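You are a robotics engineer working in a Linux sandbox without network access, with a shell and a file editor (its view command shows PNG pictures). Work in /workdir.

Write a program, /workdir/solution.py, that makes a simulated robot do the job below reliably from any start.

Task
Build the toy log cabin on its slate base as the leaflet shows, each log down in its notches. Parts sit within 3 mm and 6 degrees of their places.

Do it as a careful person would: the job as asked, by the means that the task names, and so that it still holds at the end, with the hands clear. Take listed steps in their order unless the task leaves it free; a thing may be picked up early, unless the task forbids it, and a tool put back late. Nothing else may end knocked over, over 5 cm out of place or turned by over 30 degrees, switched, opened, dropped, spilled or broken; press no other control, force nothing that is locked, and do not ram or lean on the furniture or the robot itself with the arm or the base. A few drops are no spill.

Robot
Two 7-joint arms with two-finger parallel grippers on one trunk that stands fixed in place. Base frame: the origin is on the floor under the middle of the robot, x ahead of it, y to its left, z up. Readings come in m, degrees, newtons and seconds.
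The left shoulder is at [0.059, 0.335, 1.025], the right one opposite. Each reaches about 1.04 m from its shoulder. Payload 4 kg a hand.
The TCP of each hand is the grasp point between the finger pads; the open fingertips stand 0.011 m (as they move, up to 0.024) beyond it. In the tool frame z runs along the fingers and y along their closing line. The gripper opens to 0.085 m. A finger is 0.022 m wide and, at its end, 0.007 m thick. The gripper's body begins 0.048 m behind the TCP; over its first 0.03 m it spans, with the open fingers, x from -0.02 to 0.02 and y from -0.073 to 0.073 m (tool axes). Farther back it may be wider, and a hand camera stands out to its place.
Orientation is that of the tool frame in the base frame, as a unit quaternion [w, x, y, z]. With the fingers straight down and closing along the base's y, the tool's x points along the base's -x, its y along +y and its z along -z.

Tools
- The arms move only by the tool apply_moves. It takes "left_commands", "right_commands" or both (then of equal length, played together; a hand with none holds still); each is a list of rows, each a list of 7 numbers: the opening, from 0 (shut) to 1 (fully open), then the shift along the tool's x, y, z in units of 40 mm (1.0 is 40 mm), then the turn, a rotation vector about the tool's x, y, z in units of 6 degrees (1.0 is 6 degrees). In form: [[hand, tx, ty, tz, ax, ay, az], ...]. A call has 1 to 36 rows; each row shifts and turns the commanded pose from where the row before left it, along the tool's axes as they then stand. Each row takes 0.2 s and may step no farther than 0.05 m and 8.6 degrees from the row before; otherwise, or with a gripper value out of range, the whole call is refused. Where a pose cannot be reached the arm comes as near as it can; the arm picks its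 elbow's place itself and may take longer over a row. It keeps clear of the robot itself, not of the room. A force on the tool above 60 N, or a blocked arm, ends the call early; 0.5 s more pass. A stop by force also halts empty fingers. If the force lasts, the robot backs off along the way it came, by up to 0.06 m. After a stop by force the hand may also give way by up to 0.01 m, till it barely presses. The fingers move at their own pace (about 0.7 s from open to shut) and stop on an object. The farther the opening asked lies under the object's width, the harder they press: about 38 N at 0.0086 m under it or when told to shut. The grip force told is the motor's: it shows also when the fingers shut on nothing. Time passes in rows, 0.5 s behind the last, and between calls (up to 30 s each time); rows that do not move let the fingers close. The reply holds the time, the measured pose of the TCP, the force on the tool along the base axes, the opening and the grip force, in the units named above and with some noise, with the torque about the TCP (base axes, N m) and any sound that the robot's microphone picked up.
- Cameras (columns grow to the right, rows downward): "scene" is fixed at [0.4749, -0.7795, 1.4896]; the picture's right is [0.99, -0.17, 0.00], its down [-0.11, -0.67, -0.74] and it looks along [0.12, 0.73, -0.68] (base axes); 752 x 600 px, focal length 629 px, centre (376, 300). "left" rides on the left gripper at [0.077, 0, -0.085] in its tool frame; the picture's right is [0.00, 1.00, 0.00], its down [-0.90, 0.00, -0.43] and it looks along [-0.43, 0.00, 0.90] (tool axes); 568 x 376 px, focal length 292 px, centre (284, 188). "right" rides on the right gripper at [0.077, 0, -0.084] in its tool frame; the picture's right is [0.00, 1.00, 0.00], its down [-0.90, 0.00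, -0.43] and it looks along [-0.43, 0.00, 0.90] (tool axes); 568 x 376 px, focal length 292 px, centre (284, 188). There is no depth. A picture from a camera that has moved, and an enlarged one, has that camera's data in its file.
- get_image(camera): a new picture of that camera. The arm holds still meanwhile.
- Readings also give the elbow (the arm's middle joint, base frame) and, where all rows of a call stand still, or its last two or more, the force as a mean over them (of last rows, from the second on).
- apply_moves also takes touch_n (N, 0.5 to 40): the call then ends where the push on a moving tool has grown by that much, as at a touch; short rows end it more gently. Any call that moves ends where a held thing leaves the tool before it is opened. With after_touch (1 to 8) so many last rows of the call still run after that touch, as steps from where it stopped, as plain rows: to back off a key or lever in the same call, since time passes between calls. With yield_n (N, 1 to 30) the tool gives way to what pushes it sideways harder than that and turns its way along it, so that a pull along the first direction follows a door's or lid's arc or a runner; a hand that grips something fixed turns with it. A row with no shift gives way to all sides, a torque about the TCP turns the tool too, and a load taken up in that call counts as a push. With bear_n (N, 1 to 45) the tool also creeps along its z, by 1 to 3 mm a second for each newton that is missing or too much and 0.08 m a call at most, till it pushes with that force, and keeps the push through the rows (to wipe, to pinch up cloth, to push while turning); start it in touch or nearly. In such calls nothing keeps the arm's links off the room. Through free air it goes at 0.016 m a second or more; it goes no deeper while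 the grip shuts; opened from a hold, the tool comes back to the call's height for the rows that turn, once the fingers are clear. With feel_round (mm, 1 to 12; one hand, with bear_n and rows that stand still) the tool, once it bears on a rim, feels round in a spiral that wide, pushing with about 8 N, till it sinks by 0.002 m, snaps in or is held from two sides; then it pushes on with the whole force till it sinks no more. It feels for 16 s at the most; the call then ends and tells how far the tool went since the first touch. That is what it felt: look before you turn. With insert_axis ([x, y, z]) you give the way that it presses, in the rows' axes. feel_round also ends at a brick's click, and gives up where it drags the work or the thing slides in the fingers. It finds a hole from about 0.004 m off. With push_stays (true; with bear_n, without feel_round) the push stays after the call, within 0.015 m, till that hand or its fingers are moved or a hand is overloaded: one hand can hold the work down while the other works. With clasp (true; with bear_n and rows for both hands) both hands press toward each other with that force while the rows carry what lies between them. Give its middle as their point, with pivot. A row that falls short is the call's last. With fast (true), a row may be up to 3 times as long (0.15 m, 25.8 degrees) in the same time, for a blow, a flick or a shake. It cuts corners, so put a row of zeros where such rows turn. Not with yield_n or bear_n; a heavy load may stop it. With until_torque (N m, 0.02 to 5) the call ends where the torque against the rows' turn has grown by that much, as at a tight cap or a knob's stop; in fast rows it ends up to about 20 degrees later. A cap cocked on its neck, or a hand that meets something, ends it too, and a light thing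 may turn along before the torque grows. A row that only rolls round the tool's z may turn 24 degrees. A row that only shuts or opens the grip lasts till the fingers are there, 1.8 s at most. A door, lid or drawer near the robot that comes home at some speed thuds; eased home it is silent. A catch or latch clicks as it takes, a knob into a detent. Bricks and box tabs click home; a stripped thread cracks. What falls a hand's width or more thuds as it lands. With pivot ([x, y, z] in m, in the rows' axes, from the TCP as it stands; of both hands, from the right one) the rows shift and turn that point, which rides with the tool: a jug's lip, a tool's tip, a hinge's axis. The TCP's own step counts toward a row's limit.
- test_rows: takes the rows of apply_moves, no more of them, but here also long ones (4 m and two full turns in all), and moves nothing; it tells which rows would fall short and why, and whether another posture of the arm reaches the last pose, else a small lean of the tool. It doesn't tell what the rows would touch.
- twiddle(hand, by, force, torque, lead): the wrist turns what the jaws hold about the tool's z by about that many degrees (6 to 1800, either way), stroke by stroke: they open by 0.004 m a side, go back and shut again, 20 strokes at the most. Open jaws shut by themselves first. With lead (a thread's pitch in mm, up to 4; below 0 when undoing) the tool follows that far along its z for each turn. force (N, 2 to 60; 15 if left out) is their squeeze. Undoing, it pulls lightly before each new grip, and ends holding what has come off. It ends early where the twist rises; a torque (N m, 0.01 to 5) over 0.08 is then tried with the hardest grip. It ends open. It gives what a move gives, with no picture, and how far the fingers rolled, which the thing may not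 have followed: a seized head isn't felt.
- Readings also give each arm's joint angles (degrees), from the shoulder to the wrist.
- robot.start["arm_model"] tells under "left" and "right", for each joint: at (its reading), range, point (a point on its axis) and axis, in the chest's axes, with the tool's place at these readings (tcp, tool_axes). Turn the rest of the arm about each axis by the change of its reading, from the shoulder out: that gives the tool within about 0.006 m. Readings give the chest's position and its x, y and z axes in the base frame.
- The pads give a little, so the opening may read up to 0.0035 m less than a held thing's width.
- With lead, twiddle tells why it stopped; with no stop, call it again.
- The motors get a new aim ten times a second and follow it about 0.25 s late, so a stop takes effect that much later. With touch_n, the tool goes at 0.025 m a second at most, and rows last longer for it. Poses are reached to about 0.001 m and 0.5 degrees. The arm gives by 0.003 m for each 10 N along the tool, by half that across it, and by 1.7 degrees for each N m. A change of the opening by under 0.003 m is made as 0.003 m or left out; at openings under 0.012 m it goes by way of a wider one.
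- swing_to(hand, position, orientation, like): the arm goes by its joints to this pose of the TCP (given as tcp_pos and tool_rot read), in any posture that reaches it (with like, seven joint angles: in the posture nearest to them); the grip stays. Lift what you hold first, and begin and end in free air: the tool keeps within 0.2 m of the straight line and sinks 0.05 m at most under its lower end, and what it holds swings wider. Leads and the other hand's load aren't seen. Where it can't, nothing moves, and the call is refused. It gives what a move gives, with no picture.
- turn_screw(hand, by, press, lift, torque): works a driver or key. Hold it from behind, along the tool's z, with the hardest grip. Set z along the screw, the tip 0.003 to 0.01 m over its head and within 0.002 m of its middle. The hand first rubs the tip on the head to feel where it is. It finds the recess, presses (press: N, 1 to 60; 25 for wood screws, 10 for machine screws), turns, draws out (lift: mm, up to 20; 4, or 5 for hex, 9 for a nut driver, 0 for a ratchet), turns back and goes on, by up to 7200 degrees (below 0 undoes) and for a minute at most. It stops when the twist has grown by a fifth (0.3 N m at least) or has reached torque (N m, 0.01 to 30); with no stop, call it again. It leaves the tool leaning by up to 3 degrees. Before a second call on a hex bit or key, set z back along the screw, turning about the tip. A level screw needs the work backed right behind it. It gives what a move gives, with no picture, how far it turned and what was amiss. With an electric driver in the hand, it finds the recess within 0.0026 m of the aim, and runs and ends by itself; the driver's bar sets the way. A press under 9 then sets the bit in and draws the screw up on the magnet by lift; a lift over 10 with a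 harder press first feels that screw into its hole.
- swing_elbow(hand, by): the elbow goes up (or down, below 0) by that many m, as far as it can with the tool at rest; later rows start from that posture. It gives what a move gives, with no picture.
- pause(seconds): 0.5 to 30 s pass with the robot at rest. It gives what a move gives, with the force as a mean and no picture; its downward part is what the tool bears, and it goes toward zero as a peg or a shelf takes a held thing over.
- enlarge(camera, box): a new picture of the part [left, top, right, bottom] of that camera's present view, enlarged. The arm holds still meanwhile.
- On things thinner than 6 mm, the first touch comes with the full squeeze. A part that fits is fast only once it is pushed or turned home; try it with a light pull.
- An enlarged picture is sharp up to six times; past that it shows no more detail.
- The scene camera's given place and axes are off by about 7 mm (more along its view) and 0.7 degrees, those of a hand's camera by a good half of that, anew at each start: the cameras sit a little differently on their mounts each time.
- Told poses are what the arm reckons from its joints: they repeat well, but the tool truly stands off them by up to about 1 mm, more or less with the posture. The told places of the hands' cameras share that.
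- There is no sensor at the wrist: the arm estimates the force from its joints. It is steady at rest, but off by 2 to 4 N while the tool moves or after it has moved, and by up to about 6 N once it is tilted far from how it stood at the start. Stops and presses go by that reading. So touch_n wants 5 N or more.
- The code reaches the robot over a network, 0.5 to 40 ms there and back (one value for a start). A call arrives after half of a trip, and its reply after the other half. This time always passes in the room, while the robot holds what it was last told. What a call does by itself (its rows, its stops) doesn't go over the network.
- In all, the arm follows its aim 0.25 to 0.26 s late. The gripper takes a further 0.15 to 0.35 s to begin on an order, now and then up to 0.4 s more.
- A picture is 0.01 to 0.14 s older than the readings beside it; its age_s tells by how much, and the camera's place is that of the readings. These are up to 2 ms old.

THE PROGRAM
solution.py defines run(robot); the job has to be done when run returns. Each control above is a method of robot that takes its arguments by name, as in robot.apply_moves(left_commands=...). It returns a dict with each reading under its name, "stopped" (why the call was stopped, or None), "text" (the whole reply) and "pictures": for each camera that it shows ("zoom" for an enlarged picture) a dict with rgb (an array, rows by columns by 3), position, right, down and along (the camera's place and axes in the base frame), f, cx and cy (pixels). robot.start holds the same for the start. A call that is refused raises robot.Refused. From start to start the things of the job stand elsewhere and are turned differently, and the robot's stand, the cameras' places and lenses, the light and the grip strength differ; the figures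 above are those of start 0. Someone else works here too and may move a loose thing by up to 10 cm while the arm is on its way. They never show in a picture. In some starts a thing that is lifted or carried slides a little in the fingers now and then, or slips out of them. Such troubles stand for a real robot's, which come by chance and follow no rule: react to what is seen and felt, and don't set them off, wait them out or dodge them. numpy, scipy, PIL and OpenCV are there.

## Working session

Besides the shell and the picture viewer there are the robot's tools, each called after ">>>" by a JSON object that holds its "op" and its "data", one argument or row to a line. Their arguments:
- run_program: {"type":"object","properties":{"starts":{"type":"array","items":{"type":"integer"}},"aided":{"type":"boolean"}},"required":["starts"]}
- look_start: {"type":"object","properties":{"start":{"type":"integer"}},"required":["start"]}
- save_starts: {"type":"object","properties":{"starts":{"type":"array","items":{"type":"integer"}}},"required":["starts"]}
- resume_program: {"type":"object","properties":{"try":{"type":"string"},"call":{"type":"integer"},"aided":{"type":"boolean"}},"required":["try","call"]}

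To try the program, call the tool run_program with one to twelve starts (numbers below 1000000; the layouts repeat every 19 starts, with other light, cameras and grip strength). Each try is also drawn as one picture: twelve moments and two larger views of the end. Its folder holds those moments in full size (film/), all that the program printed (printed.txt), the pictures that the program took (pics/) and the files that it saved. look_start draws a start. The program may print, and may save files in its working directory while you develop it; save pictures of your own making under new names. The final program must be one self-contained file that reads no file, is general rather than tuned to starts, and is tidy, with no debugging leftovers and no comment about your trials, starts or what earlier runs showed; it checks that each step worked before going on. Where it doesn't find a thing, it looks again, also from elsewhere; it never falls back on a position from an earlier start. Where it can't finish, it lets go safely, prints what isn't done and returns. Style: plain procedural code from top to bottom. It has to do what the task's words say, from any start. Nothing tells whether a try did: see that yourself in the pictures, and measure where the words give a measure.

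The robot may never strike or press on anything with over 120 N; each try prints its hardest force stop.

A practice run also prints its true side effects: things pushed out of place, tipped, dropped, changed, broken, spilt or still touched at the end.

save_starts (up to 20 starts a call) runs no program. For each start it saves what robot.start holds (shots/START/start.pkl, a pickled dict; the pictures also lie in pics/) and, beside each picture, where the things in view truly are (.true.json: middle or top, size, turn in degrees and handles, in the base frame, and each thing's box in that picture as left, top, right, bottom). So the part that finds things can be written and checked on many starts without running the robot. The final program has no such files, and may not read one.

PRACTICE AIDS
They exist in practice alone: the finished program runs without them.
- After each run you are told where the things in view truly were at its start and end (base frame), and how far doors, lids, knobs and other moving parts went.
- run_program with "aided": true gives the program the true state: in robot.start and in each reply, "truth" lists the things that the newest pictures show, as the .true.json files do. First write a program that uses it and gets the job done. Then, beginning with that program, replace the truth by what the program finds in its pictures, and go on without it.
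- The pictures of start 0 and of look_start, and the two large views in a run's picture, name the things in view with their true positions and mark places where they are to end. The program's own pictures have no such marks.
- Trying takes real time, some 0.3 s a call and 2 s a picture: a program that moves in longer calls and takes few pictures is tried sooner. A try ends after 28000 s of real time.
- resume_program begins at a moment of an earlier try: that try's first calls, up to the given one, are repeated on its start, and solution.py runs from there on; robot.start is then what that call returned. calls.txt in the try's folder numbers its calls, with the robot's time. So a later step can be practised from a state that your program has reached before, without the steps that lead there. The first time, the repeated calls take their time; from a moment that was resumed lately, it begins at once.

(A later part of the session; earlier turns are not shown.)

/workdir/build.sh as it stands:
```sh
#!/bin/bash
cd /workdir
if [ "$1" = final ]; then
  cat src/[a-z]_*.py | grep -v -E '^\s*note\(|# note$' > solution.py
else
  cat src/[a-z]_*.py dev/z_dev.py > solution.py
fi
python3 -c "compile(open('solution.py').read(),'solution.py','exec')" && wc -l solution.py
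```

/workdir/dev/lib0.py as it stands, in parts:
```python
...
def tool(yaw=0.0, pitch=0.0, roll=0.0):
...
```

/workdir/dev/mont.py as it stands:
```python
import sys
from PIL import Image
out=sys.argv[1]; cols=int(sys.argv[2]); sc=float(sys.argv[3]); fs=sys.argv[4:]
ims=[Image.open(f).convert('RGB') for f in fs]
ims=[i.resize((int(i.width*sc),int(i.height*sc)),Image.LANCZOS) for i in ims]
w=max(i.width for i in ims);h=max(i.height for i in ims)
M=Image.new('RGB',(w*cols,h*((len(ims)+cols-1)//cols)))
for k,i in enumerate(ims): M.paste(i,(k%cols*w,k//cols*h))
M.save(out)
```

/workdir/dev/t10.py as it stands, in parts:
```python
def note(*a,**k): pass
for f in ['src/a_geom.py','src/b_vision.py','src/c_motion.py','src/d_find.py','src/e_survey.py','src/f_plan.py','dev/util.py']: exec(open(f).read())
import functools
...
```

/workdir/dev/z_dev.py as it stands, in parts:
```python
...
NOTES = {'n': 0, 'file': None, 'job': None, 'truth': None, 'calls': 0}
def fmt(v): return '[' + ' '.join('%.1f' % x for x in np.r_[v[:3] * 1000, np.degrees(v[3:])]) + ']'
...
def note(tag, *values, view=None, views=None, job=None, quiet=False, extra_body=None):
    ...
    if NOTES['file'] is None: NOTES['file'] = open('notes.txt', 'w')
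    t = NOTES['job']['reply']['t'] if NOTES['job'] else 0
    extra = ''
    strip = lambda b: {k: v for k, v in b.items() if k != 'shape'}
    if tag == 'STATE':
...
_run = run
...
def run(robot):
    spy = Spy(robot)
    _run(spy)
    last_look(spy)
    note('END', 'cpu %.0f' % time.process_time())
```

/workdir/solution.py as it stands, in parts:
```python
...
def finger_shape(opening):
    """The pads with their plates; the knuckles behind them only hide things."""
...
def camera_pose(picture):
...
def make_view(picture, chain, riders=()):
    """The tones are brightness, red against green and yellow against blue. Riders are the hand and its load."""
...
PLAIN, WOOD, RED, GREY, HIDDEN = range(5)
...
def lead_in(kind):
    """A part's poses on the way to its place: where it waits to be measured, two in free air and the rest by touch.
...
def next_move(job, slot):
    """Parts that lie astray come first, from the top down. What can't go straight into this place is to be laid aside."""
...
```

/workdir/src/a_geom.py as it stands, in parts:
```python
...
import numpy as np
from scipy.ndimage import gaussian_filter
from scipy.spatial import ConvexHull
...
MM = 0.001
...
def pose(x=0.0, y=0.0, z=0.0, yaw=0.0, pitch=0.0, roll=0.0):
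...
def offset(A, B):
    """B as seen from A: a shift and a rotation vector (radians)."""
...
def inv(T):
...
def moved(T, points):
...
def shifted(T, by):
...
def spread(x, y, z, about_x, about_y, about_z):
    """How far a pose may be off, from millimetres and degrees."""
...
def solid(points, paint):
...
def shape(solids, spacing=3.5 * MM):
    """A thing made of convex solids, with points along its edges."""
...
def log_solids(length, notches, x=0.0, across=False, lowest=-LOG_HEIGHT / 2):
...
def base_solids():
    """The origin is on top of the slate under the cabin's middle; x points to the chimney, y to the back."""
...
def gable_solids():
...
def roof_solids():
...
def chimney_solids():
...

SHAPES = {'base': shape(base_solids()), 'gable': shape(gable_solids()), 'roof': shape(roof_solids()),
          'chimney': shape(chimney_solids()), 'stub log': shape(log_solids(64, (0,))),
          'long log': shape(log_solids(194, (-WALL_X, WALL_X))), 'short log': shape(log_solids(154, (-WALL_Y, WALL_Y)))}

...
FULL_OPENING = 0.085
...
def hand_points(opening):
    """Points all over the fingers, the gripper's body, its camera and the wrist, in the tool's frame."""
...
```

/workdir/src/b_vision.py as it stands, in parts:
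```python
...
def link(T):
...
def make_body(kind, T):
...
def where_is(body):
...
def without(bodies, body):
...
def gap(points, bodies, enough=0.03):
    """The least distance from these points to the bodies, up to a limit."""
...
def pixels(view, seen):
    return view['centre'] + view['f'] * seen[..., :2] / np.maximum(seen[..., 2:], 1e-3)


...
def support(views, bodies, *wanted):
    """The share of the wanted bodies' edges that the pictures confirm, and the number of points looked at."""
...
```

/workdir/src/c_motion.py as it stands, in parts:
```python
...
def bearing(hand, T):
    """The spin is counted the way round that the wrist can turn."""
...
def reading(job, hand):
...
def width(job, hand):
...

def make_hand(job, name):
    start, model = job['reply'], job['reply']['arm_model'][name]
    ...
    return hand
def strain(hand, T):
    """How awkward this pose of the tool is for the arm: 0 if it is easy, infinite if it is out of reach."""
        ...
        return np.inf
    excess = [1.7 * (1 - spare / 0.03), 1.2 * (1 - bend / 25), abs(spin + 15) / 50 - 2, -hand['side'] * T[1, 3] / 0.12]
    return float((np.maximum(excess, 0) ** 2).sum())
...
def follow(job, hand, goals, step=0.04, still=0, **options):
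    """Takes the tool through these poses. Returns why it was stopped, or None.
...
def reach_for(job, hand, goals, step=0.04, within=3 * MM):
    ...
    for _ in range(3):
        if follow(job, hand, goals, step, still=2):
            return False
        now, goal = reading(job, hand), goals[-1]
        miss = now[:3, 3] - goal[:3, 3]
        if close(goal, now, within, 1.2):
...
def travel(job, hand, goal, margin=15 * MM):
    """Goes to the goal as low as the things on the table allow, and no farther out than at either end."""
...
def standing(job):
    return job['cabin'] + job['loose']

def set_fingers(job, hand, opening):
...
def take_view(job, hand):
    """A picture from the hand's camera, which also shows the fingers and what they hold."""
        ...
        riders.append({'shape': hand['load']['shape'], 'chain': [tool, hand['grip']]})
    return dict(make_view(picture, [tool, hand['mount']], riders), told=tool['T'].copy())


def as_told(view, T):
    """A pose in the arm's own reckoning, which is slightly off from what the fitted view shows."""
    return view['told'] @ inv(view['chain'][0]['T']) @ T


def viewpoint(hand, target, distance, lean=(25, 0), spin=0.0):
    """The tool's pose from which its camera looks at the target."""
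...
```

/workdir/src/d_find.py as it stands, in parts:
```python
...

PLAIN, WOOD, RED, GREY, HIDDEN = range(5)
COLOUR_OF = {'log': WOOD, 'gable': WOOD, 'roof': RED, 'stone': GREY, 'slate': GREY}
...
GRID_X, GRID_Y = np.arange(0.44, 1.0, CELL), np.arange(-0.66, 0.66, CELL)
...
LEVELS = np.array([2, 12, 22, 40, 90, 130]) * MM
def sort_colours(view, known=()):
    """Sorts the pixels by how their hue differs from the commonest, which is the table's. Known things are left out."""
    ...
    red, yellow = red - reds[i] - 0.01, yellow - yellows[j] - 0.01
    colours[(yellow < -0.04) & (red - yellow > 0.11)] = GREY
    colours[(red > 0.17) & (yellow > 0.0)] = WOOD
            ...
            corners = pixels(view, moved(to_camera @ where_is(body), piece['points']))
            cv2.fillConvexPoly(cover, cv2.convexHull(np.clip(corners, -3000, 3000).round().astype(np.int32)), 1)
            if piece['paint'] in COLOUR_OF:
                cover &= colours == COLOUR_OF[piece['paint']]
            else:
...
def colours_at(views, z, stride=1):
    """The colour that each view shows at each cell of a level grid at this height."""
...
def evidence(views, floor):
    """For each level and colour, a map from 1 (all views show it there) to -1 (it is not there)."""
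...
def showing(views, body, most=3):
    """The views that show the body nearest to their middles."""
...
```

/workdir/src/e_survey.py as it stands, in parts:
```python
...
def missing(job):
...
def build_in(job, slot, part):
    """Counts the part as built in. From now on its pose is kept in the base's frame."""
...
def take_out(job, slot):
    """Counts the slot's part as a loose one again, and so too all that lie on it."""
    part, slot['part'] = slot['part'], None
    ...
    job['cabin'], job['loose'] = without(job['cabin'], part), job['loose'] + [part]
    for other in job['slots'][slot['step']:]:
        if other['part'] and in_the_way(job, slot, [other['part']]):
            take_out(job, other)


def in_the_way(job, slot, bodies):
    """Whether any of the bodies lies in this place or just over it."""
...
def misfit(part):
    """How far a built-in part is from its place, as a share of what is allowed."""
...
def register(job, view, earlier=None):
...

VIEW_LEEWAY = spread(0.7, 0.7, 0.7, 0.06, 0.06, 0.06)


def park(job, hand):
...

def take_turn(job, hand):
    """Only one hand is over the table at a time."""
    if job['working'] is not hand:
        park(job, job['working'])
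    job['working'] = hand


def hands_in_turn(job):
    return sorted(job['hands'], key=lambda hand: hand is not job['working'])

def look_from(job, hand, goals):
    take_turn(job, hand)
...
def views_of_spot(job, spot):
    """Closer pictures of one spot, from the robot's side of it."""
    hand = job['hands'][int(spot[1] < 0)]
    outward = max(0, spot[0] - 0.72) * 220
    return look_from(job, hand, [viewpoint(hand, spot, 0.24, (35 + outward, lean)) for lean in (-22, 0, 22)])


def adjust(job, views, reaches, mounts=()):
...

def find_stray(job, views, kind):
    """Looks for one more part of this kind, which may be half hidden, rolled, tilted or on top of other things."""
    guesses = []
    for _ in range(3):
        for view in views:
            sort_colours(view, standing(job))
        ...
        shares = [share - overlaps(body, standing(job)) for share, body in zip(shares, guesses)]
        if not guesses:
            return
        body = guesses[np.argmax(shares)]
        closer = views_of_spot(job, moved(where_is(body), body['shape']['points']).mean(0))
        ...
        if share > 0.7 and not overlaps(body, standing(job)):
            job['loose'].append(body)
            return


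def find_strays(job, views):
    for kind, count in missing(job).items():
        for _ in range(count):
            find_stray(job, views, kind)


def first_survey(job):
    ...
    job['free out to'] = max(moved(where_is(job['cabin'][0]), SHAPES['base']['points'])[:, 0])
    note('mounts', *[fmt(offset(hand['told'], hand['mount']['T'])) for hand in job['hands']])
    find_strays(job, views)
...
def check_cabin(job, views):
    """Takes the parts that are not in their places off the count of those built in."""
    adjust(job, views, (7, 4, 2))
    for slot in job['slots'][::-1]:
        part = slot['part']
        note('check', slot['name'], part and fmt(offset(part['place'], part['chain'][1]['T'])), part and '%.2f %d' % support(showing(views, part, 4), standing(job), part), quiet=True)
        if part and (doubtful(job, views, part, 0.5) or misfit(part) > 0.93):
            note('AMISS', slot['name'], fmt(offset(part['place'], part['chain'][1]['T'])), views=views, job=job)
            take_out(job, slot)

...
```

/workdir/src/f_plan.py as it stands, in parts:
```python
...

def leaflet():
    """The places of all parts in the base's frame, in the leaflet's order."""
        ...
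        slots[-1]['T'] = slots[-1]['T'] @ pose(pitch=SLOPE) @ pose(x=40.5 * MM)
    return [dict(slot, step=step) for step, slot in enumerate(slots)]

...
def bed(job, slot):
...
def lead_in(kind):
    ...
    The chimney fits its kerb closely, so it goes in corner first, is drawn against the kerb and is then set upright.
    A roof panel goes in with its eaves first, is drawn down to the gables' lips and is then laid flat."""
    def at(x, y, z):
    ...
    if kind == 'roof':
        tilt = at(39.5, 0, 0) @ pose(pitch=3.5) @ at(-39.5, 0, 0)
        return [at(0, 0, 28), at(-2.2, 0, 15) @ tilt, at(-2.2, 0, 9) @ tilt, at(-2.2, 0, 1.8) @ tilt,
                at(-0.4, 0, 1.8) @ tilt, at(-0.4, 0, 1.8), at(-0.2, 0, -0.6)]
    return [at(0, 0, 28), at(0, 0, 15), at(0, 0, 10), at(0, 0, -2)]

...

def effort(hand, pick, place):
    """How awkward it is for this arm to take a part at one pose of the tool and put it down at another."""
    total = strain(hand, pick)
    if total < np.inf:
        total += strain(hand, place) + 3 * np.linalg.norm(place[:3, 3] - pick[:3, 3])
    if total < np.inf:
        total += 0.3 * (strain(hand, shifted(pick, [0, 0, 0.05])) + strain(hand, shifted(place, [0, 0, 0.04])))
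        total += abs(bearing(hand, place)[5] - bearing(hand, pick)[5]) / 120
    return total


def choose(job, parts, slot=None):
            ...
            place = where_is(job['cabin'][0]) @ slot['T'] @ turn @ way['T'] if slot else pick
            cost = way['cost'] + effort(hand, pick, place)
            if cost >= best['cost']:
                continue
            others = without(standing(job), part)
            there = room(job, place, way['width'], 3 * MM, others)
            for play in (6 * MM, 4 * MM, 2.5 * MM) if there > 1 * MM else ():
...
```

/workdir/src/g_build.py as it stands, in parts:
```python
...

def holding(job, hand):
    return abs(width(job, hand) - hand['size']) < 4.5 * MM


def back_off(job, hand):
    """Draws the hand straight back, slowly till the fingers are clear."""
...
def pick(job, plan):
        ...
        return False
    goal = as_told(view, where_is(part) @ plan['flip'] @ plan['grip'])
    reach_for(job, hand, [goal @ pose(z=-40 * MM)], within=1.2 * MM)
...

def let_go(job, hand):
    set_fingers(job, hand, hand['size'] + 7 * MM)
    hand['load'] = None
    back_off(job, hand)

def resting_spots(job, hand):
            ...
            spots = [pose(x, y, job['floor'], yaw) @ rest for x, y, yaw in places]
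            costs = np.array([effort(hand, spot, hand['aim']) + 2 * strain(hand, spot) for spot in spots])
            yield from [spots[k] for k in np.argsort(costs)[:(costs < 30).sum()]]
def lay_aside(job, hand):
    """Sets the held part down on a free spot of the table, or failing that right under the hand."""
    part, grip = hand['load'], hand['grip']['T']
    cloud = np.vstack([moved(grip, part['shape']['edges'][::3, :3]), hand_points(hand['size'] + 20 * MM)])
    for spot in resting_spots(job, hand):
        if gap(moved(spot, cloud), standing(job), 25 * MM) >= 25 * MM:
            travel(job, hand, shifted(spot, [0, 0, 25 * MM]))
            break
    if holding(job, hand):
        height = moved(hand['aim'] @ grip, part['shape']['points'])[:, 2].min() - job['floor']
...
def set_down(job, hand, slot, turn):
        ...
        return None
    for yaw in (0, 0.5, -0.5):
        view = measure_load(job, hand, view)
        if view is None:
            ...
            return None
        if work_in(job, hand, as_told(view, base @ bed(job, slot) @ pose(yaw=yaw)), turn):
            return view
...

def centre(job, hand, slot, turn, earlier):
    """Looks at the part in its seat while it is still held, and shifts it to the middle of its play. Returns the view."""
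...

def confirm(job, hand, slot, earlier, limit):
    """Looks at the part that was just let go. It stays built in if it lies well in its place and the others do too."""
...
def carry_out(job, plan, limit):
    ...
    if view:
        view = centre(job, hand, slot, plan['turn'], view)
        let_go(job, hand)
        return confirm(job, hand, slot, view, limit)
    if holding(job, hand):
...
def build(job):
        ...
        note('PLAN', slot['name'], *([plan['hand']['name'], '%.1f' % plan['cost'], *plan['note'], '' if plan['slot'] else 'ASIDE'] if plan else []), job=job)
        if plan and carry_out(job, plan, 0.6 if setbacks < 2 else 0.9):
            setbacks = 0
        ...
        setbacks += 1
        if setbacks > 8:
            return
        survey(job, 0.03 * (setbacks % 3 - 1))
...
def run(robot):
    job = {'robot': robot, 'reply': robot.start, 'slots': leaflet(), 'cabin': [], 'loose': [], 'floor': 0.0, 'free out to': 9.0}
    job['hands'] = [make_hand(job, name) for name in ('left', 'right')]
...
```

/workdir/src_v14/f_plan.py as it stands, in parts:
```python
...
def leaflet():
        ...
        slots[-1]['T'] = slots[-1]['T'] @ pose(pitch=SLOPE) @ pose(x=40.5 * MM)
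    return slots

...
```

```bash
cd /workdir && rm -rf src_v16 && cp -r src src_v16 && python3 - <<'EOF'
import re
def sub(path, old, new, count=1):
    s = open(path).read()
    assert s.count(old) >= 1, (path, old)
    assert count != 1 or s.count(old) == 1, (path, old, s.count(old))
    open(path, 'w').write(s.replace(old, new))

# geometry
sub('src/a_geom.py', '''SHAPES = {'base': shape(base_solids()), 'gable': shape(gable_solids()), 'roof': shape(roof_solids()),
          'chimney': shape(chimney_solids()), 'stub log': shape(log_solids(64, (0,))),
''', '''def leaflet_solids():
    """The sheet leans back on its stand. The origin is the middle of its lower edge."""
    return [solid([(x, y, z) for x, z in ((-3, 0), (150, 265), (190, 0)) for y in (-215, 215)], 'blind')]


SHAPES = {'base': shape(base_solids()), 'gable': shape(gable_solids()), 'roof': shape(roof_solids()),
          'chimney': shape(chimney_solids()), 'leaflet': shape(leaflet_solids()), 'stub log': shape(log_solids(64, (0,))),
''')
sub('src/b_vision.py', "np.maximum(seen[..., 2:], 1e-3)", "np.maximum(seen[..., 2:], 0.01)")
sub('src/d_find.py', "np.clip(corners, -3000, 3000).round()", "corners.round()")

# motion
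sub('src/c_motion.py', '''    excess = [1.7 * (1 - spare / 0.03), 1.2 * (1 - bend / 25), abs(spin + 15) / 50 - 2, -hand['side'] * T[1, 3] / 0.12]''',
 '''    excess = [3.5 * (1 - spare / 0.035), min(1.2 * (1 - bend / 25), 1.5), abs(spin + 15) / 50 - 2, -hand['side'] * T[1, 3] / 0.12]''')
sub('src/c_motion.py', '''        if follow(job, hand, goals, step, still=2):
            return False
''', '''        if follow(job, hand, goals, step, still=2):
            job['knocks'] += not hand['load'] or holding(job, hand)
            return False
''')
sub('src/c_motion.py', '''def make_hand(job, name):''', '''def holding(job, hand):
    return abs(width(job, hand) - hand['size']) < 4.5 * MM


def make_hand(job, name):''')
sub('src/g_build.py', '''def holding(job, hand):
    return abs(width(job, hand) - hand['size']) < 4.5 * MM


''', '')
sub('src/c_motion.py', "return job['cabin'] + job['loose']", "return job['cabin'] + job['loose'] + job['leaflet']")
sub('src/c_motion.py', '''riders), told=tool['T'].copy())


def as_told(view, T):
    """A pose in the arm's own reckoning, which is slightly off from what the fitted view shows."""
    return view['told'] @ inv(view['chain'][0]['T']) @ T
''', '''riders), told=tool['T'].copy(), reading=reading(job, hand))


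def arm_error(view):
    """Takes a pose as the fitted view shows it into the arm's own reckoning, which is slightly off."""
    return view['reading'] @ inv(view['chain'][0]['T'])
''')

# survey
sub('src/e_survey.py', '''    take_turn(job, hand)
    views = []
    for goal in goals:
        travel(job, hand, goal)
        hand['opening'] = FULL_OPENING
        views.append(take_view(job, hand))
    return views
''', '''    """Pictures from those of these poses of the tool that are within reach and clear of everything."""
    views = []
    for goal in goals:
        clear = gap(moved(goal, hand_points(FULL_OPENING)), standing(job), 25 * MM) >= 25 * MM
        if len(views) < most and clear and strain(hand, goal) < 12 and job['knocks'] < MOST_KNOCKS:
            take_turn(job, hand)
            travel(job, hand, goal)
            hand['opening'] = FULL_OPENING
            views.append(take_view(job, hand))
        elif len(views) < most: note('SKIP view', clear, strain(hand, goal), bearing(hand, goal).round(2))  # note
    return views
''')
sub('src/e_survey.py', "def look_from(job, hand, goals):", "def look_from(job, hand, goals, most=4):")
sub('src/e_survey.py', "VIEW_LEEWAY = spread(0.7, 0.7, 0.7, 0.06, 0.06, 0.06)\n", "VIEW_LEEWAY = spread(0.7, 0.7, 0.7, 0.06, 0.06, 0.06)\nMOST_KNOCKS = 2\n")
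sub('src/e_survey.py', '''    hand = job['hands'][int(spot[1] < 0)]
    outward = max(0, spot[0] - 0.72) * 220
    return look_from(job, hand, [viewpoint(hand, spot, 0.24, (35 + outward, lean)) for lean in (-22, 0, 22)])
''', '''    hand, outward = job['hands'][int(spot[1] < 0)], max(0, spot[0] - 0.72) * 150
    ways = itertools.product((0.24, 0.3), (35 + outward, 20 + outward), (-22, 0, 22))
    return look_from(job, hand, [viewpoint(hand, spot, distance, lean) for distance, *lean in ways], 3)
''')
sub('src/e_survey.py', '''def find_stray(job, views, kind):
    """Looks for one more part of this kind, which may be half hidden, rolled, tilted or on top of other things."""
    guesses = []
    for _ in range(3):
''', '''def find_leaflet(job, views):
    """The leaflet makes the largest pale patch behind the base, and stands on that patch's near edge."""
    for view in views:
        sort_colours(view, standing(job))
    x, y = where_is(job['cabin'][0])[:2, 3]
    pale = (evidence(views, job['floor'])[LEVELS[0], GREY] > 0) & (GRID_X > x) & (np.abs(GRID_Y - y) < 0.4)[:, None]
    labels = label(pale)[0]
    rows, columns = np.nonzero(labels == np.bincount(labels[pale], minlength=2).argmax())
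    if not pale.any() or len(rows) < 500:
        return []
    patch = np.c_[GRID_X[columns], GRID_Y[rows], np.full(len(rows), job['floor'])]
    frames = [pose(yaw=yaw) for yaw in range(-30, 31)]
    frames = [T @ pose(x=np.percentile(moved(inv(T), patch)[:, 0], 1)) for T in frames]
    edge = min(frames, key=lambda T: moved(inv(T), patch)[:, 0].mean())
    depth, along, _ = moved(inv(edge), patch).T
    return [make_body('leaflet', edge @ pose(0, np.percentile(along[depth < 15 * MM], [1, 99]).mean(), job['floor']))]


def find_stray(job, views, kind):
    """Looks for one more part of this kind, which may be half hidden, rolled, tilted or on top of other things."""
    for _ in range(2):
''')
sub('src/a_geom.py', "from scipy.ndimage import gaussian_filter", "from scipy.ndimage import gaussian_filter, label")
sub('src/e_survey.py', '''        if not guesses:
            return
        body''', '''        if not guesses:
            break
        body''')
sub('src/e_survey.py', '''            job['loose'].append(body)
            return


def find_strays(job, views):
    for kind, count in missing(job).items():
        for _ in range(count):
            find_stray(job, views, kind)
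''', '''            job['loose'].append(body)
            return True
    return False


def find_strays(job, views):
    for kind in missing(job):
        while kind in missing(job) and find_stray(job, views, kind):
            pass
''')
sub('src/e_survey.py', '''    note('mounts',''', '''    job['leaflet'] = find_leaflet(job, views)
    note('leaflet', *[fmt(offset(np.eye(4), where_is(body))) for body in job['leaflet']], fmt(offset(np.eye(4), where_is(job['cabin'][0]))))
    note('mounts',''')
sub('src/e_survey.py', '''    """Counts the slot's part as a loose one again, and so too all that lie on it."""''', '''    """Counts the slot's part as a loose one again."""''')
sub('src/e_survey.py', '''    for other in job['slots'][slot['step']:]:
        if other['part'] and in_the_way(job, slot, [other['part']]):
            take_out(job, other)
''', '')
sub('src/e_survey.py', '''    """Takes the parts that are not in their places off the count of those built in."""
    adjust(job, views, (7, 4, 2))
    for slot in job['slots'][::-1]:
        part = slot['part']
        note('check', slot['name'], part and fmt(offset(part['place'], part['chain'][1]['T'])), part and '%.2f %d' % support(showing(views, part, 4), standing(job), part), quiet=True)
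        if part and (doubtful(job, views, part, 0.5) or misfit(part) > 0.93):
            note('AMISS', slot['name'], fmt(offset(part['place'], part['chain'][1]['T'])), views=views, job=job)
''', '''    """Takes the topmost parts that are not in their places off the count. Those under them are held by their notches."""
    adjust(job, views, (7, 4, 2))
    filled = [slot for slot in job['slots'] if slot['part']]
    for slot in filled: note('check', slot['name'], fmt(offset(slot['part']['place'], slot['part']['chain'][1]['T'])), '%.2f %d' % support(showing(views, slot['part'], 4), standing(job), slot['part']), quiet=True)  # note
    for slot in [slot for k, slot in enumerate(filled) if not in_the_way(job, slot, [other['part'] for other in filled[k + 1:]])]:
        if doubtful(job, views, slot['part'], 0.5) or misfit(slot['part']) > 0.95:
            note('AMISS', slot['name'], fmt(offset(slot['part']['place'], slot['part']['chain'][1]['T'])), views=views, job=job)
''')

# plan
sub('src/f_plan.py', "def leaflet():", "def leaflet_steps():")
sub('src/f_plan.py', "    return [dict(slot, step=step) for step, slot in enumerate(slots)]", "    return slots")
sub('src/f_plan.py', '''    A roof panel goes in with its eaves first, is drawn down to the gables' lips and is then laid flat."""''',
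 '''    A roof panel is let go just over the gables and short of their lips, so as not to push them, and slides home."""''')
sub('src/f_plan.py', '''        tilt = at(39.5, 0, 0) @ pose(pitch=3.5) @ at(-39.5, 0, 0)
        return [at(0, 0, 28), at(-2.2, 0, 15) @ tilt, at(-2.2, 0, 9) @ tilt, at(-2.2, 0, 1.8) @ tilt,
                at(-0.4, 0, 1.8) @ tilt, at(-0.4, 0, 1.8), at(-0.2, 0, -0.6)]
''', '''        return [at(-8, 0, 26), at(-1.8, 0, 15), at(-1.8, 0, 9), at(-1.8, 0, 0.8)]
''')

# build
sub('src/g_build.py', "goal = as_told(view, where_is(part) @ plan['flip'] @ plan['grip'])", "goal = arm_error(view) @ where_is(part) @ plan['flip'] @ plan['grip']")
sub('src/g_build.py', '''    for yaw in (0, 0.5, -0.5):
        view''', '''    for variation in (pose(), pose(x=-0.8 * MM, yaw=0.5), pose(x=0.8 * MM, yaw=-0.5)):
        view''')
sub('src/g_build.py', "as_told(view, base @ bed(job, slot) @ pose(yaw=yaw))", "arm_error(view) @ base @ bed(job, slot) @ variation")
s = open('src/g_build.py').read()
a, b = s.index('def centre('), s.index('def confirm(')
s = s[:a] + '''def centre(job, hand, part, view):
    """Looks at the part in its seat while the fingers still hold it, and shifts it toward its place. Returns the last view."""
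    seat, axes, before = part['chain'][1], where_is(job['cabin'][0])[:3, :3], np.inf
    for shifts_left in (3, 2, 1, 0):
        earlier, view = view, take_view(job, hand)
        register(job, view, earlier)
        error = (seat['T'] - part['place'])[:3, 3] * [1, 1, 0]
        size = np.linalg.norm(error)
        note('seated' if shifts_left == 3 else 'centre', '%.2f' % support([view], standing(job), part)[0], fmt(offset(part['place'], seat['T'])), job['reply'][hand['name'] + '_contact_force'], view=view, job=job)
        if not shifts_left or not 0.8 * MM < size < before + 0.2 * MM or support([view], standing(job), part)[0] < 0.6:
            break
        follow(job, hand, [shifted(hand['aim'], -axes @ error * min(1, 1.2 * MM / size))], 0.6 * MM, still=1)
        seat['T'], before = shifted(seat['T'], -error / 4), size
    return view


''' + s[b:]
open('src/g_build.py', 'w').write(s)
sub('src/g_build.py', '''        view = centre(job, hand, slot, plan['turn'], view)
        let_go(job, hand)
''', '''        part = plan['part']
        if part['kind'] != 'roof':
            unload(job, hand)
        part['chain'], hand['load'] = [link(inv(arm_error(view)) @ reading(job, hand) @ hand['grip']['T'])], None
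        build_in(job, slot, part)
        note('held', fmt(offset(part['place'], part['chain'][1]['T'])), job['reply'][hand['name'] + '_contact_force'])
        if part['kind'] != 'roof':
            view = centre(job, hand, part, view)
        let_go(job, hand)
''')
sub('src/g_build.py', '''    set_fingers(job, hand, hand['size'] + 7 * MM)
    hand['load'] = None
''', '''    """Opens the fingers as wide as there is room for, and draws back."""
    others = [body for body in standing(job) if body is not hand['part']]
    plays = [play for play in (6 * MM, 4.5 * MM) if room(job, hand['aim'], hand['size'], play, others) > 2 * MM]
    set_fingers(job, hand, hand['size'] + 2 * max(plays, default=3.5 * MM))
    hand['load'] = None
''')
sub('src/g_build.py', "def let_go(job, hand):", "def let_go(job, hand, part):")
sub('src/g_build.py', "    others = [body for body in standing(job) if body is not hand['part']]\n", "    others = without(standing(job), part)\n")
sub('src/g_build.py', "        let_go(job, hand)\n", "        let_go(job, hand, part)\n", 2)
sub('src/g_build.py', "costs = np.array([effort(hand, spot, hand['aim']) + 2 * strain(hand, spot) for spot in spots])",
    "costs = np.array([2 * strain(hand, spot) + effort(hand, spot, spot) + toil(hand, spot, hand['aim']) for spot in spots])")
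sub('src/f_plan.py', '''def effort(hand, pick, place):
    """How awkward it is for this arm to take a part at one pose of the tool and put it down at another."""
    total = strain(hand, pick)
    if total < np.inf:
        total += strain(hand, place) + 3 * np.linalg.norm(place[:3, 3] - pick[:3, 3])
    if total < np.inf:
        total += 0.3 * (strain(hand, shifted(pick, [0, 0, 0.05])) + strain(hand, shifted(place, [0, 0, 0.04])))
        total += abs(bearing(hand, place)[5] - bearing(hand, pick)[5]) / 120
    return total
''', '''def effort(hand, T):
    """How awkward it is for this arm to work at this pose of the tool and just over it."""
    total = strain(hand, T)
    return total + 0.3 * strain(hand, shifted(T, [0, 0, 45 * MM])) if total < np.inf else total


def way_length(hand, A, B):
    """A cost for how far a part is carried and turned."""
    return 3 * np.linalg.norm(B[:3, 3] - A[:3, 3]) + abs(bearing(hand, B)[5] - bearing(hand, A)[5]) / 120
''')
sub('src/f_plan.py', '''            cost = way['cost'] + effort(hand, pick, place)
''', '''            cost = way['cost'] + effort(hand, pick)
            cost += effort(hand, place) + way_length(hand, pick, place) if cost < best['cost'] else 0
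''')
sub('src/g_build.py', "2 * strain(hand, spot) + effort(hand, spot, spot) + toil(hand, spot, hand['aim'])", "2 * effort(hand, spot) + way_length(hand, spot, hand['aim'])")
sub('src/g_build.py', '''    """Sets the held part down on a free spot of the table, or failing that right under the hand."""
    part, grip = hand['load'], hand['grip']['T']
    cloud = np.vstack([moved(grip, part['shape']['edges'][::3, :3]), hand_points(hand['size'] + 20 * MM)])
    for spot in resting_spots(job, hand):
        if gap(moved(spot, cloud), standing(job), 25 * MM) >= 25 * MM:
            travel(job, hand, shifted(spot, [0, 0, 25 * MM]))
            break
''', '''    """Sets the held part down on a free spot of the table, or failing that where it was taken."""
    part, grip = hand['load'], hand['grip']['T']
    cloud = np.vstack([moved(grip, part['shape']['edges'][::3, :3]), hand_points(hand['size'] + 20 * MM)])
    free = (spot for spot in resting_spots(job, hand) if gap(moved(spot, cloud), standing(job), 20 * MM) >= 20 * MM)
    travel(job, hand, shifted(next(free, where_is(part) @ inv(grip)), [0, 0, 25 * MM]))
''')
sub('src/g_build.py', "0.6 if setbacks < 2 else 0.9", "0.8 if setbacks < 2 else 0.95")
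sub('src/g_build.py', "        if setbacks > 8:\n", "        if setbacks > 5 or job['knocks'] >= MOST_KNOCKS:\n")
sub('src/g_build.py', "'slots': leaflet(), 'cabin': [], 'loose': [], 'floor': 0.0, 'free out to': 9.0}", "'slots': leaflet_steps(), 'cabin': [], 'loose': [], 'leaflet': [],\n           'floor': 0.0, 'free out to': 9.0, 'knocks': 0}")
EOF
./build.sh; cat dev/t23.py; cat runs/016_start2/pics/005_left.json
```

```text
1572 solution.py
exec(open('dev/load.py').read())
import time
for run in ('014_start12','014_start4'):
  for f in sorted(glob.glob('runs/%s/state*.pkl'%run)):
    job=pickle.load(open(f,'rb'))
    for k,s in enumerate(job['slots']): s['step']=k
    slot=[s for s in job['slots'] if not s['part']][0]
    t=time.time(); p=next_move(job,slot)
    print(slot['name'], p and (p['hand']['name'],round(p['cost'],1),p['slot'] is not None,p['note'][0]), '%.1f s'%(time.time()-t))
{"position": [0.5785, 0.1206, 1.1], "right": [0.0009, -1.0, -0.0059], "down": [-1.0, -0.0009, 0.0077], "along": [-0.0077, 0.0058, -1.0], "f": 291.7, "cx": 284.0, "cy": 188.0, "age_s": 0.049}
```

```bash
cd /workdir && cat > dev/t27.py <<'EOF'
import sys, pickle, json, glob, time
exec(open('solution.py').read())
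for n, d in enumerate(sorted(glob.glob('runs/016_*'))):
    job = pickle.load(open(sorted(glob.glob(d + '/state*.pkl'))[0], 'rb')); job['leaflet'] = []
    views = []
    for f in [f for f in sorted(glob.glob(d + '/pics/*.json')) if 'true' not in f and '000_' not in f and 'scene' not in f][:12]:
        pic = json.load(open(f)); pic['rgb'] = np.array(Image.open(f[:-4] + 'png').convert('RGB'))
        hand = job['hands']['right' in f]
        tool = link(camera_pose(pic) @ inv(hand['told']))
        views.append(make_view(pic, [tool, hand['mount']], [{'shape': finger_shape(0.085), 'chain': [tool]}]))
    t = time.time(); lf = find_leaflet(job, views)
    print(d, [fmt(offset(np.eye(4), where_is(b))) for b in lf], fmt(offset(np.eye(4), where_is(job['cabin'][0]))), '%.1f' % (time.time() - t))
    job['leaflet'] = lf
    ims = []
    for v in (views[1], views[10]):
        sort_colours(v, standing(job)); im = v['rgb'].astype(np.uint8).copy(); im[v['colours'] == HIDDEN] //= np.array([1, 3, 1], np.uint8); ims.append(im)
    Image.fromarray(np.hstack(ims)).save('dev/l%02d.png' % n)
EOF
python3 dev/t27.py; python3 dev/mont.py dev/m.png 3 0.55 dev/l[01][0-9].png
```

```text
runs/016_start1 ['[935.9 96.4 739.8 0.0 0.0 -13.0]'] [720.4 24.1 755.8 -0.0 -0.0 -98.8] 0.7
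runs/016_start10 ['[936.0 -50.3 740.3 0.0 0.0 -5.0]'] [719.2 57.1 756.3 -0.0 -0.0 -74.4] 0.7
runs/016_start11 ['[925.2 77.2 739.1 0.0 0.0 6.0]'] [746.3 55.6 755.1 -0.0 0.0 -84.6] 0.6
runs/016_start12 ['[908.5 93.3 740.0 0.0 0.0 -2.0]'] [762.0 50.1 756.0 -0.0 -0.0 -105.7] 0.7
runs/016_start13 ['[939.1 -67.9 740.4 0.0 0.0 14.0]'] [701.2 63.9 756.4 -0.0 -0.0 -93.6] 0.7
runs/016_start14 ['[935.2 -96.1 739.6 0.0 0.0 2.0]'] [702.8 72.5 755.6 -0.0 0.0 -89.3] 0.7
runs/016_start15 ['[931.5 111.3 740.2 0.0 0.0 -10.0]'] [756.4 25.2 756.2 -0.0 0.0 -88.4] 0.7
runs/016_start16 ['[897.0 62.8 740.3 0.0 0.0 -2.0]'] [703.0 24.1 756.3 -0.0 0.0 -94.5] 0.6
runs/016_start2 [] [709.7 62.0 756.1 -0.0 -0.0 -96.1] 0.7
runs/016_start5 ['[950.8 39.7 739.6 0.0 0.0 3.0]'] [710.1 70.5 755.6 -0.0 -0.0 -92.5] 0.7
runs/016_start7 [] [757.9 43.4 755.6 -0.0 -0.0 -70.7] 0.6
runs/016_start8 ['[898.2 -1.9 740.2 0.0 0.0 -1.0]'] [721.1 66.2 756.2 -0.0 0.0 -96.2] 0.7
```

View /workdir/dev/m.png

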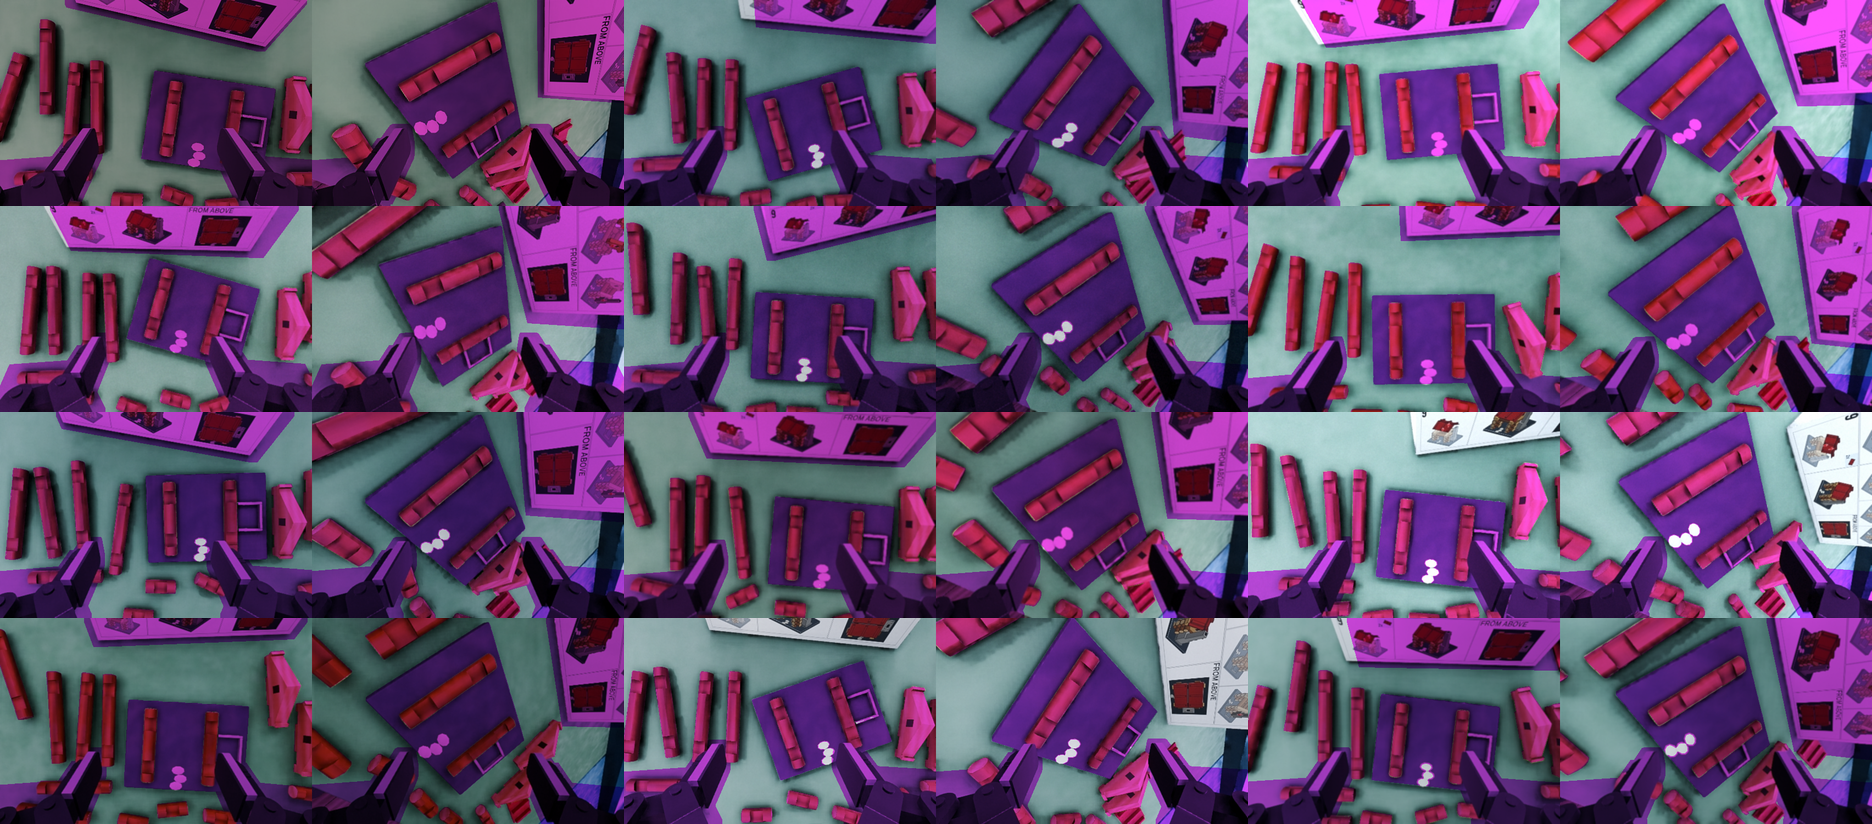

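```bash
cd /workdir && cat > /tmp/sub.py <<'EOF'
def sub(path, old, new, count=1):
    s = open(path).read()
    assert s.count(old) >= 1, (path, old)
    assert count != 1 or s.count(old) == 1, (path, old, s.count(old))
    open(path, 'w').write(s.replace(old, new))
EOF
cp /tmp/sub.py dev/sub.py; python3 - <<'EOF'
exec(open('dev/sub.py').read())
sub('src/d_find.py', "PLAIN, WOOD, RED, GREY, HIDDEN = range(5)", "PLAIN, PALE, WOOD, RED, GREY, HIDDEN = range(6)")
sub('src/d_find.py', "    colours[(yellow < -0.04)", "    colours[red > 0.06] = PALE\n    colours[(yellow < -0.04)")
sub('src/d_find.py', "cover &= colours == COLOUR_OF[piece['paint']]", "cover &= (colours == COLOUR_OF[piece['paint']]) | (colours == PALE)")
s = open('src/e_survey.py').read()
a, b = s.index('def find_leaflet('), s.index("    patch = np.c_[GRID_X")
s = s[:a] + '''def find_leaflet(job, views):
    """The leaflet makes the largest patch behind the base that isn't table, and stands on that patch's near edge."""
    for view in views:
        sort_colours(view, standing(job))
    seen, (x, y) = colours_at(views, job['floor']), where_is(job['cabin'][0])[:2, 3]
    other = (seen != HIDDEN).sum(0) > 3 * (seen == PLAIN).sum(0)
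    other &= (GRID_X > x + 0.1) & (np.abs(GRID_Y - y) < 0.4)[:, None]
    labels = label(binary_opening(other, iterations=3))[0]
    rows, columns = np.nonzero(labels == 1 + np.bincount(labels.ravel(), minlength=2)[1:].argmax())
    if len(rows) < 1000:
        return []
''' + s[b:]
open('src/e_survey.py', 'w').write(s)
sub('src/a_geom.py', "import gaussian_filter, label", "import binary_opening, gaussian_filter, label")
EOF
./build.sh; python3 dev/t27.py; python3 dev/mont.py dev/m.png 3 0.55 dev/l[01][0-9].png
```

```text
1574 solution.py
runs/016_start1 ['[935.0 86.5 739.8 0.0 0.0 -13.0]'] [720.4 24.1 755.8 -0.0 -0.0 -98.8] 0.3
runs/016_start10 ['[941.9 -5.5 740.3 0.0 0.0 -5.0]'] [719.2 57.1 756.3 -0.0 -0.0 -74.4] 0.3
runs/016_start11 ['[922.9 107.5 739.1 0.0 0.0 6.0]'] [746.3 55.6 755.1 -0.0 0.0 -84.6] 0.3
runs/016_start12 ['[910.1 112.6 740.0 0.0 0.0 -1.0]'] [762.0 50.1 756.0 -0.0 -0.0 -105.7] 0.3
runs/016_start13 ['[938.9 -60.5 740.4 0.0 0.0 13.0]'] [701.2 63.9 756.4 -0.0 -0.0 -93.6] 0.3
runs/016_start14 ['[936.3 -95.3 739.6 0.0 0.0 2.0]'] [702.8 72.5 755.6 -0.0 0.0 -89.3] 0.3
runs/016_start15 ['[934.2 118.2 740.2 0.0 0.0 -10.0]'] [756.4 25.2 756.2 -0.0 0.0 -88.4] 0.3
runs/016_start16 ['[898.9 63.3 740.3 0.0 0.0 -2.0]'] [703.0 24.1 756.3 -0.0 0.0 -94.5] 0.3
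runs/016_start2 ['[923.4 -108.1 740.1 0.0 0.0 7.0]'] [709.7 62.0 756.1 -0.0 -0.0 -96.1] 0.3
runs/016_start5 ['[952.3 40.4 739.6 0.0 0.0 3.0]'] [710.1 70.5 755.6 -0.0 -0.0 -92.5] 0.3
runs/016_start7 ['[947.6 66.6 739.6 0.0 0.0 -6.0]'] [757.9 43.4 755.6 -0.0 -0.0 -70.7] 0.3
runs/016_start8 ['[901.4 40.2 740.2 0.0 0.0 -2.0]'] [721.1 66.2 756.2 -0.0 0.0 -96.2] 0.3
```

View /workdir/dev/m.png

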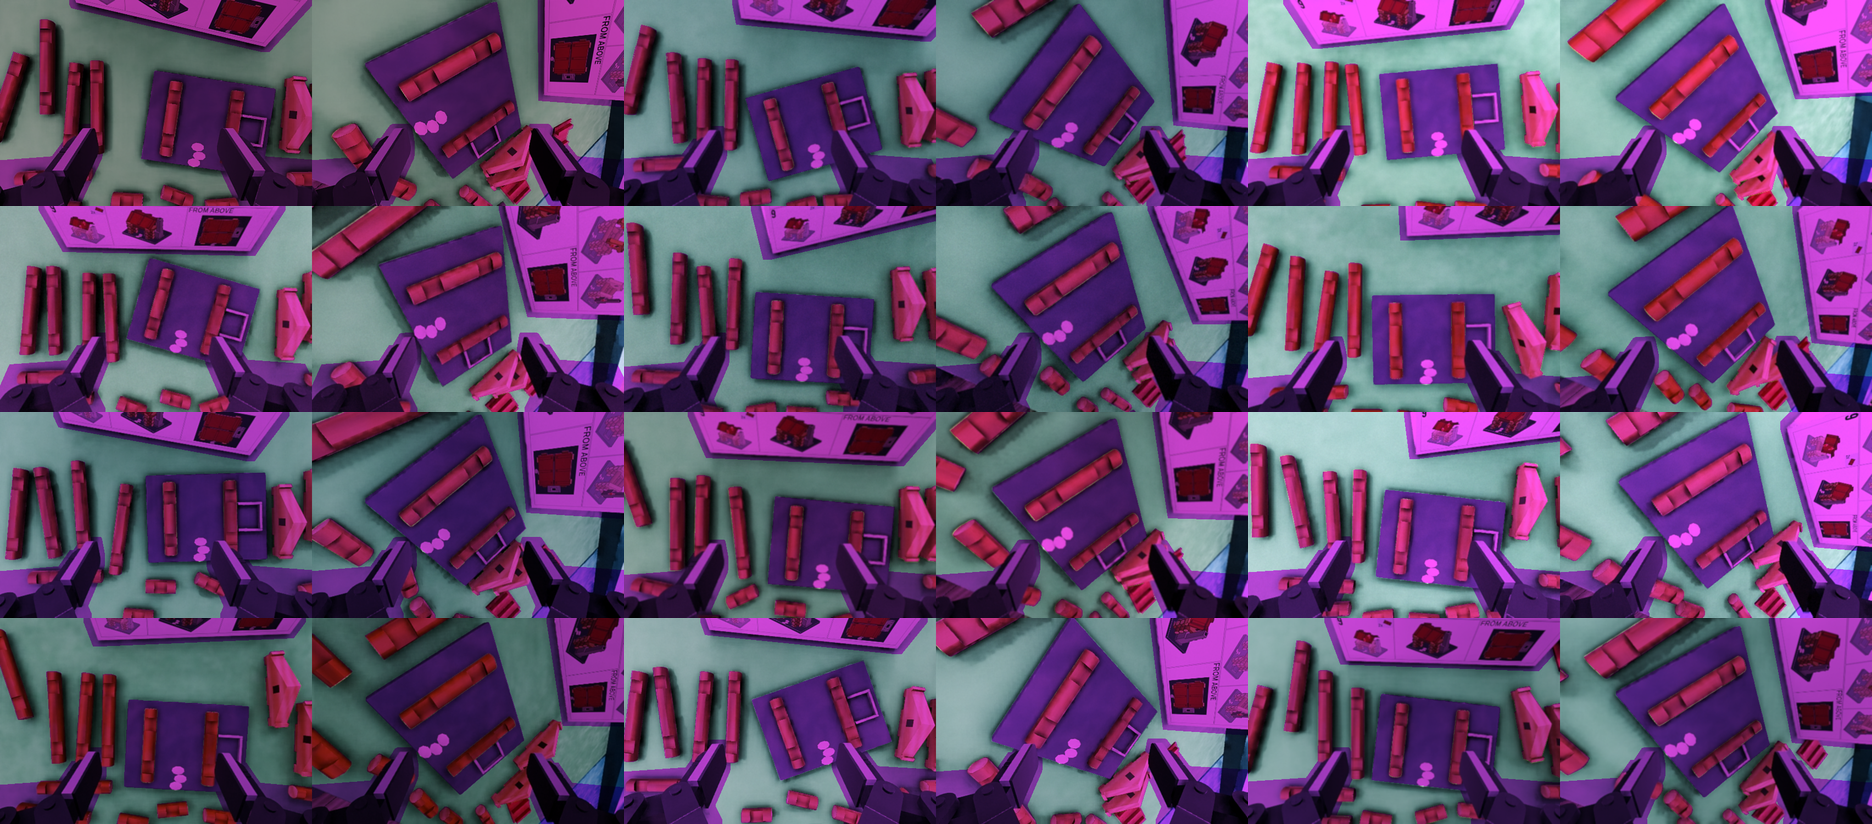

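```bash
cd /workdir && cat > dev/t28.py <<'EOF'
import sys, pickle, json, glob, time
exec(open('solution.py').read())
LEAF = {1:(935,86,-13),10:(942,-5,-5),11:(923,107,6),12:(910,113,-1),13:(939,-60,13),14:(936,-95,2),15:(934,118,-10),16:(899,63,-2),2:(923,-108,7),5:(952,40,3),7:(948,67,-6),8:(901,40,-2)}
def spare(hand, T): return 1e3 * (hand['upper arm'] + hand['forearm'] - np.linalg.norm(T[:3, 3] - hand['wrist'] * T[:3, 2] - hand['shoulder']))
for s in map(int, sys.argv[1:]):
    d = 'runs/016_start%d' % s
    job = pickle.load(open(sorted(glob.glob(d + '/state*.pkl'))[0], 'rb')); x, y, a = LEAF[s]
    job['leaflet'] = [make_body('leaflet', pose(x * MM, y * MM, 0.74, a))]; t = time.time()
    for slot in job['slots']:
        p = next_move(job, slot)
        if not p or not p['slot']: print(s, slot['name'], 'NONE', bool(p)); break
        part, hand = p['part'], p['hand']; base = where_is(job['cabin'][0])
        pk, pl = where_is(part) @ p['flip'] @ p['grip'], base @ slot['T'] @ p['turn'] @ p['grip']
        way = [base @ slot['T'] @ st @ p['turn'] @ p['grip'] for st in lead_in(slot['kind'])]
        sp = [spare(hand, pk), min(spare(hand, T) for T in way)]
        if min(sp) < 25 or p['cost'] > 7: print(s, slot['name'], hand['name'], '%.1f' % p['cost'], np.round(sp), p['note'][0], p['note'][1][3:].round(), p['note'][2][3:].round())
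        part['chain'] = [link(base @ slot['T'] @ p['turn'])]; build_in(job, slot, part)
    print(s, 'done %.0f s' % (time.time() - t))
EOF
(python3 dev/t28.py 1 2 5 7 8 10 > /tmp/a.txt &  python3 dev/t28.py 11 12 13 14 15 16 > /tmp/b.txt; wait); cat /tmp/a.txt /tmp/b.txt
```

```text
1 back roof right 5.3 [124.  21.] [6. 6. 6.] [ 46. -20. -24.] [22. -3. -9.]
1 done 4 s
2 back roof right 8.7 [245.  32.] [6. 6. 6.] [55.  3.  3.] [27. -3. -6.]
2 done 3 s
5 back roof right 8.7 [349.  31.] [6. 6. 6.] [54. -8. -9.] [27. -1. -2.]
5 done 3 s
7 back roof right 8.9 [164.  24.] [6. 6. 6.] [55.  2.  2.] [25.  9. 19.]
7 done 2 s
8 back roof right 6.7 [108.  22.] [6. 6. 6.] [53. 16. 17.] [27. -3. -6.]
8 done 3 s
10 back roof right 6.5 [161.  20.] [6. 6. 6.] [50. -2. -3.] [21.  6. 16.]
10 done 3 s
11 back roof right 9.8 [362.  44.] [6. 6. 6.] [60. -1. -1.] [32.  3.  5.]
11 done 4 s
12 top back long log left 7.2 [37. 32.] [1.2 6.  4. ] [ 2. 20. -5.] [  19.   -5. -106.]
12 back roof right 15.0 [389.  11.] [6. 6. 6.] [60. -1. -1.] [ 31.  -9. -16.]
12 done 6 s
13 back roof right 8.7 [241.  40.] [6. 6. 6.] [55.  1.  2.] [27. -2. -4.]
13 done 2 s
14 back roof right 8.7 [205.  40.] [6. 6. 6.] [55. -2. -2.] [27.  0.  1.]
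14 done 2 s
15 back roof right 8.1 [155.  24.] [6. 6. 6.] [53. 14. 15.] [27.  1.  2.]
15 done 4 s
16 back roof right 5.8 [197.  22.] [6. 6. 6.] [ 44. -11. -14.] [17. -1. -4.]
16 done 3 s
```

```bash
cd /workdir && python3 - <<'EOF'
exec(open('dev/sub.py').read())
sub('dev/z_dev.py', "    t = NOTES['job']['reply']['t'] if NOTES['job'] else 0\n", "    t = NOTES['job']['reply']['t'] if NOTES['job'] else 0\n    if tag in ('STATE', 'STRAY') and time.process_time() > 500: raise TimeoutError\n")
sub('dev/z_dev.py', "    _run(spy)\n", "    try: _run(spy)\n    except TimeoutError: note('AMISS', 'dev abort')\n")
EOF
./build.sh; grep END runs/016_*/notes.txt
```

```text
1576 solution.py
runs/016_start1/notes.txt: 778 END cpu 78 
runs/016_start11/notes.txt: 750 END cpu 70 
runs/016_start12/notes.txt:1681 END cpu 182 
runs/016_start13/notes.txt: 790 END cpu 68 
runs/016_start14/notes.txt: 590 END cpu 53 
runs/016_start15/notes.txt:7662 END cpu 3766 
runs/016_start16/notes.txt: 675 END cpu 62 
runs/016_start2/notes.txt: 898 END cpu 89 
runs/016_start5/notes.txt:4937 END cpu 2234 
runs/016_start7/notes.txt:5899 END cpu 2670 
runs/016_start8/notes.txt: 774 END cpu 79 
```

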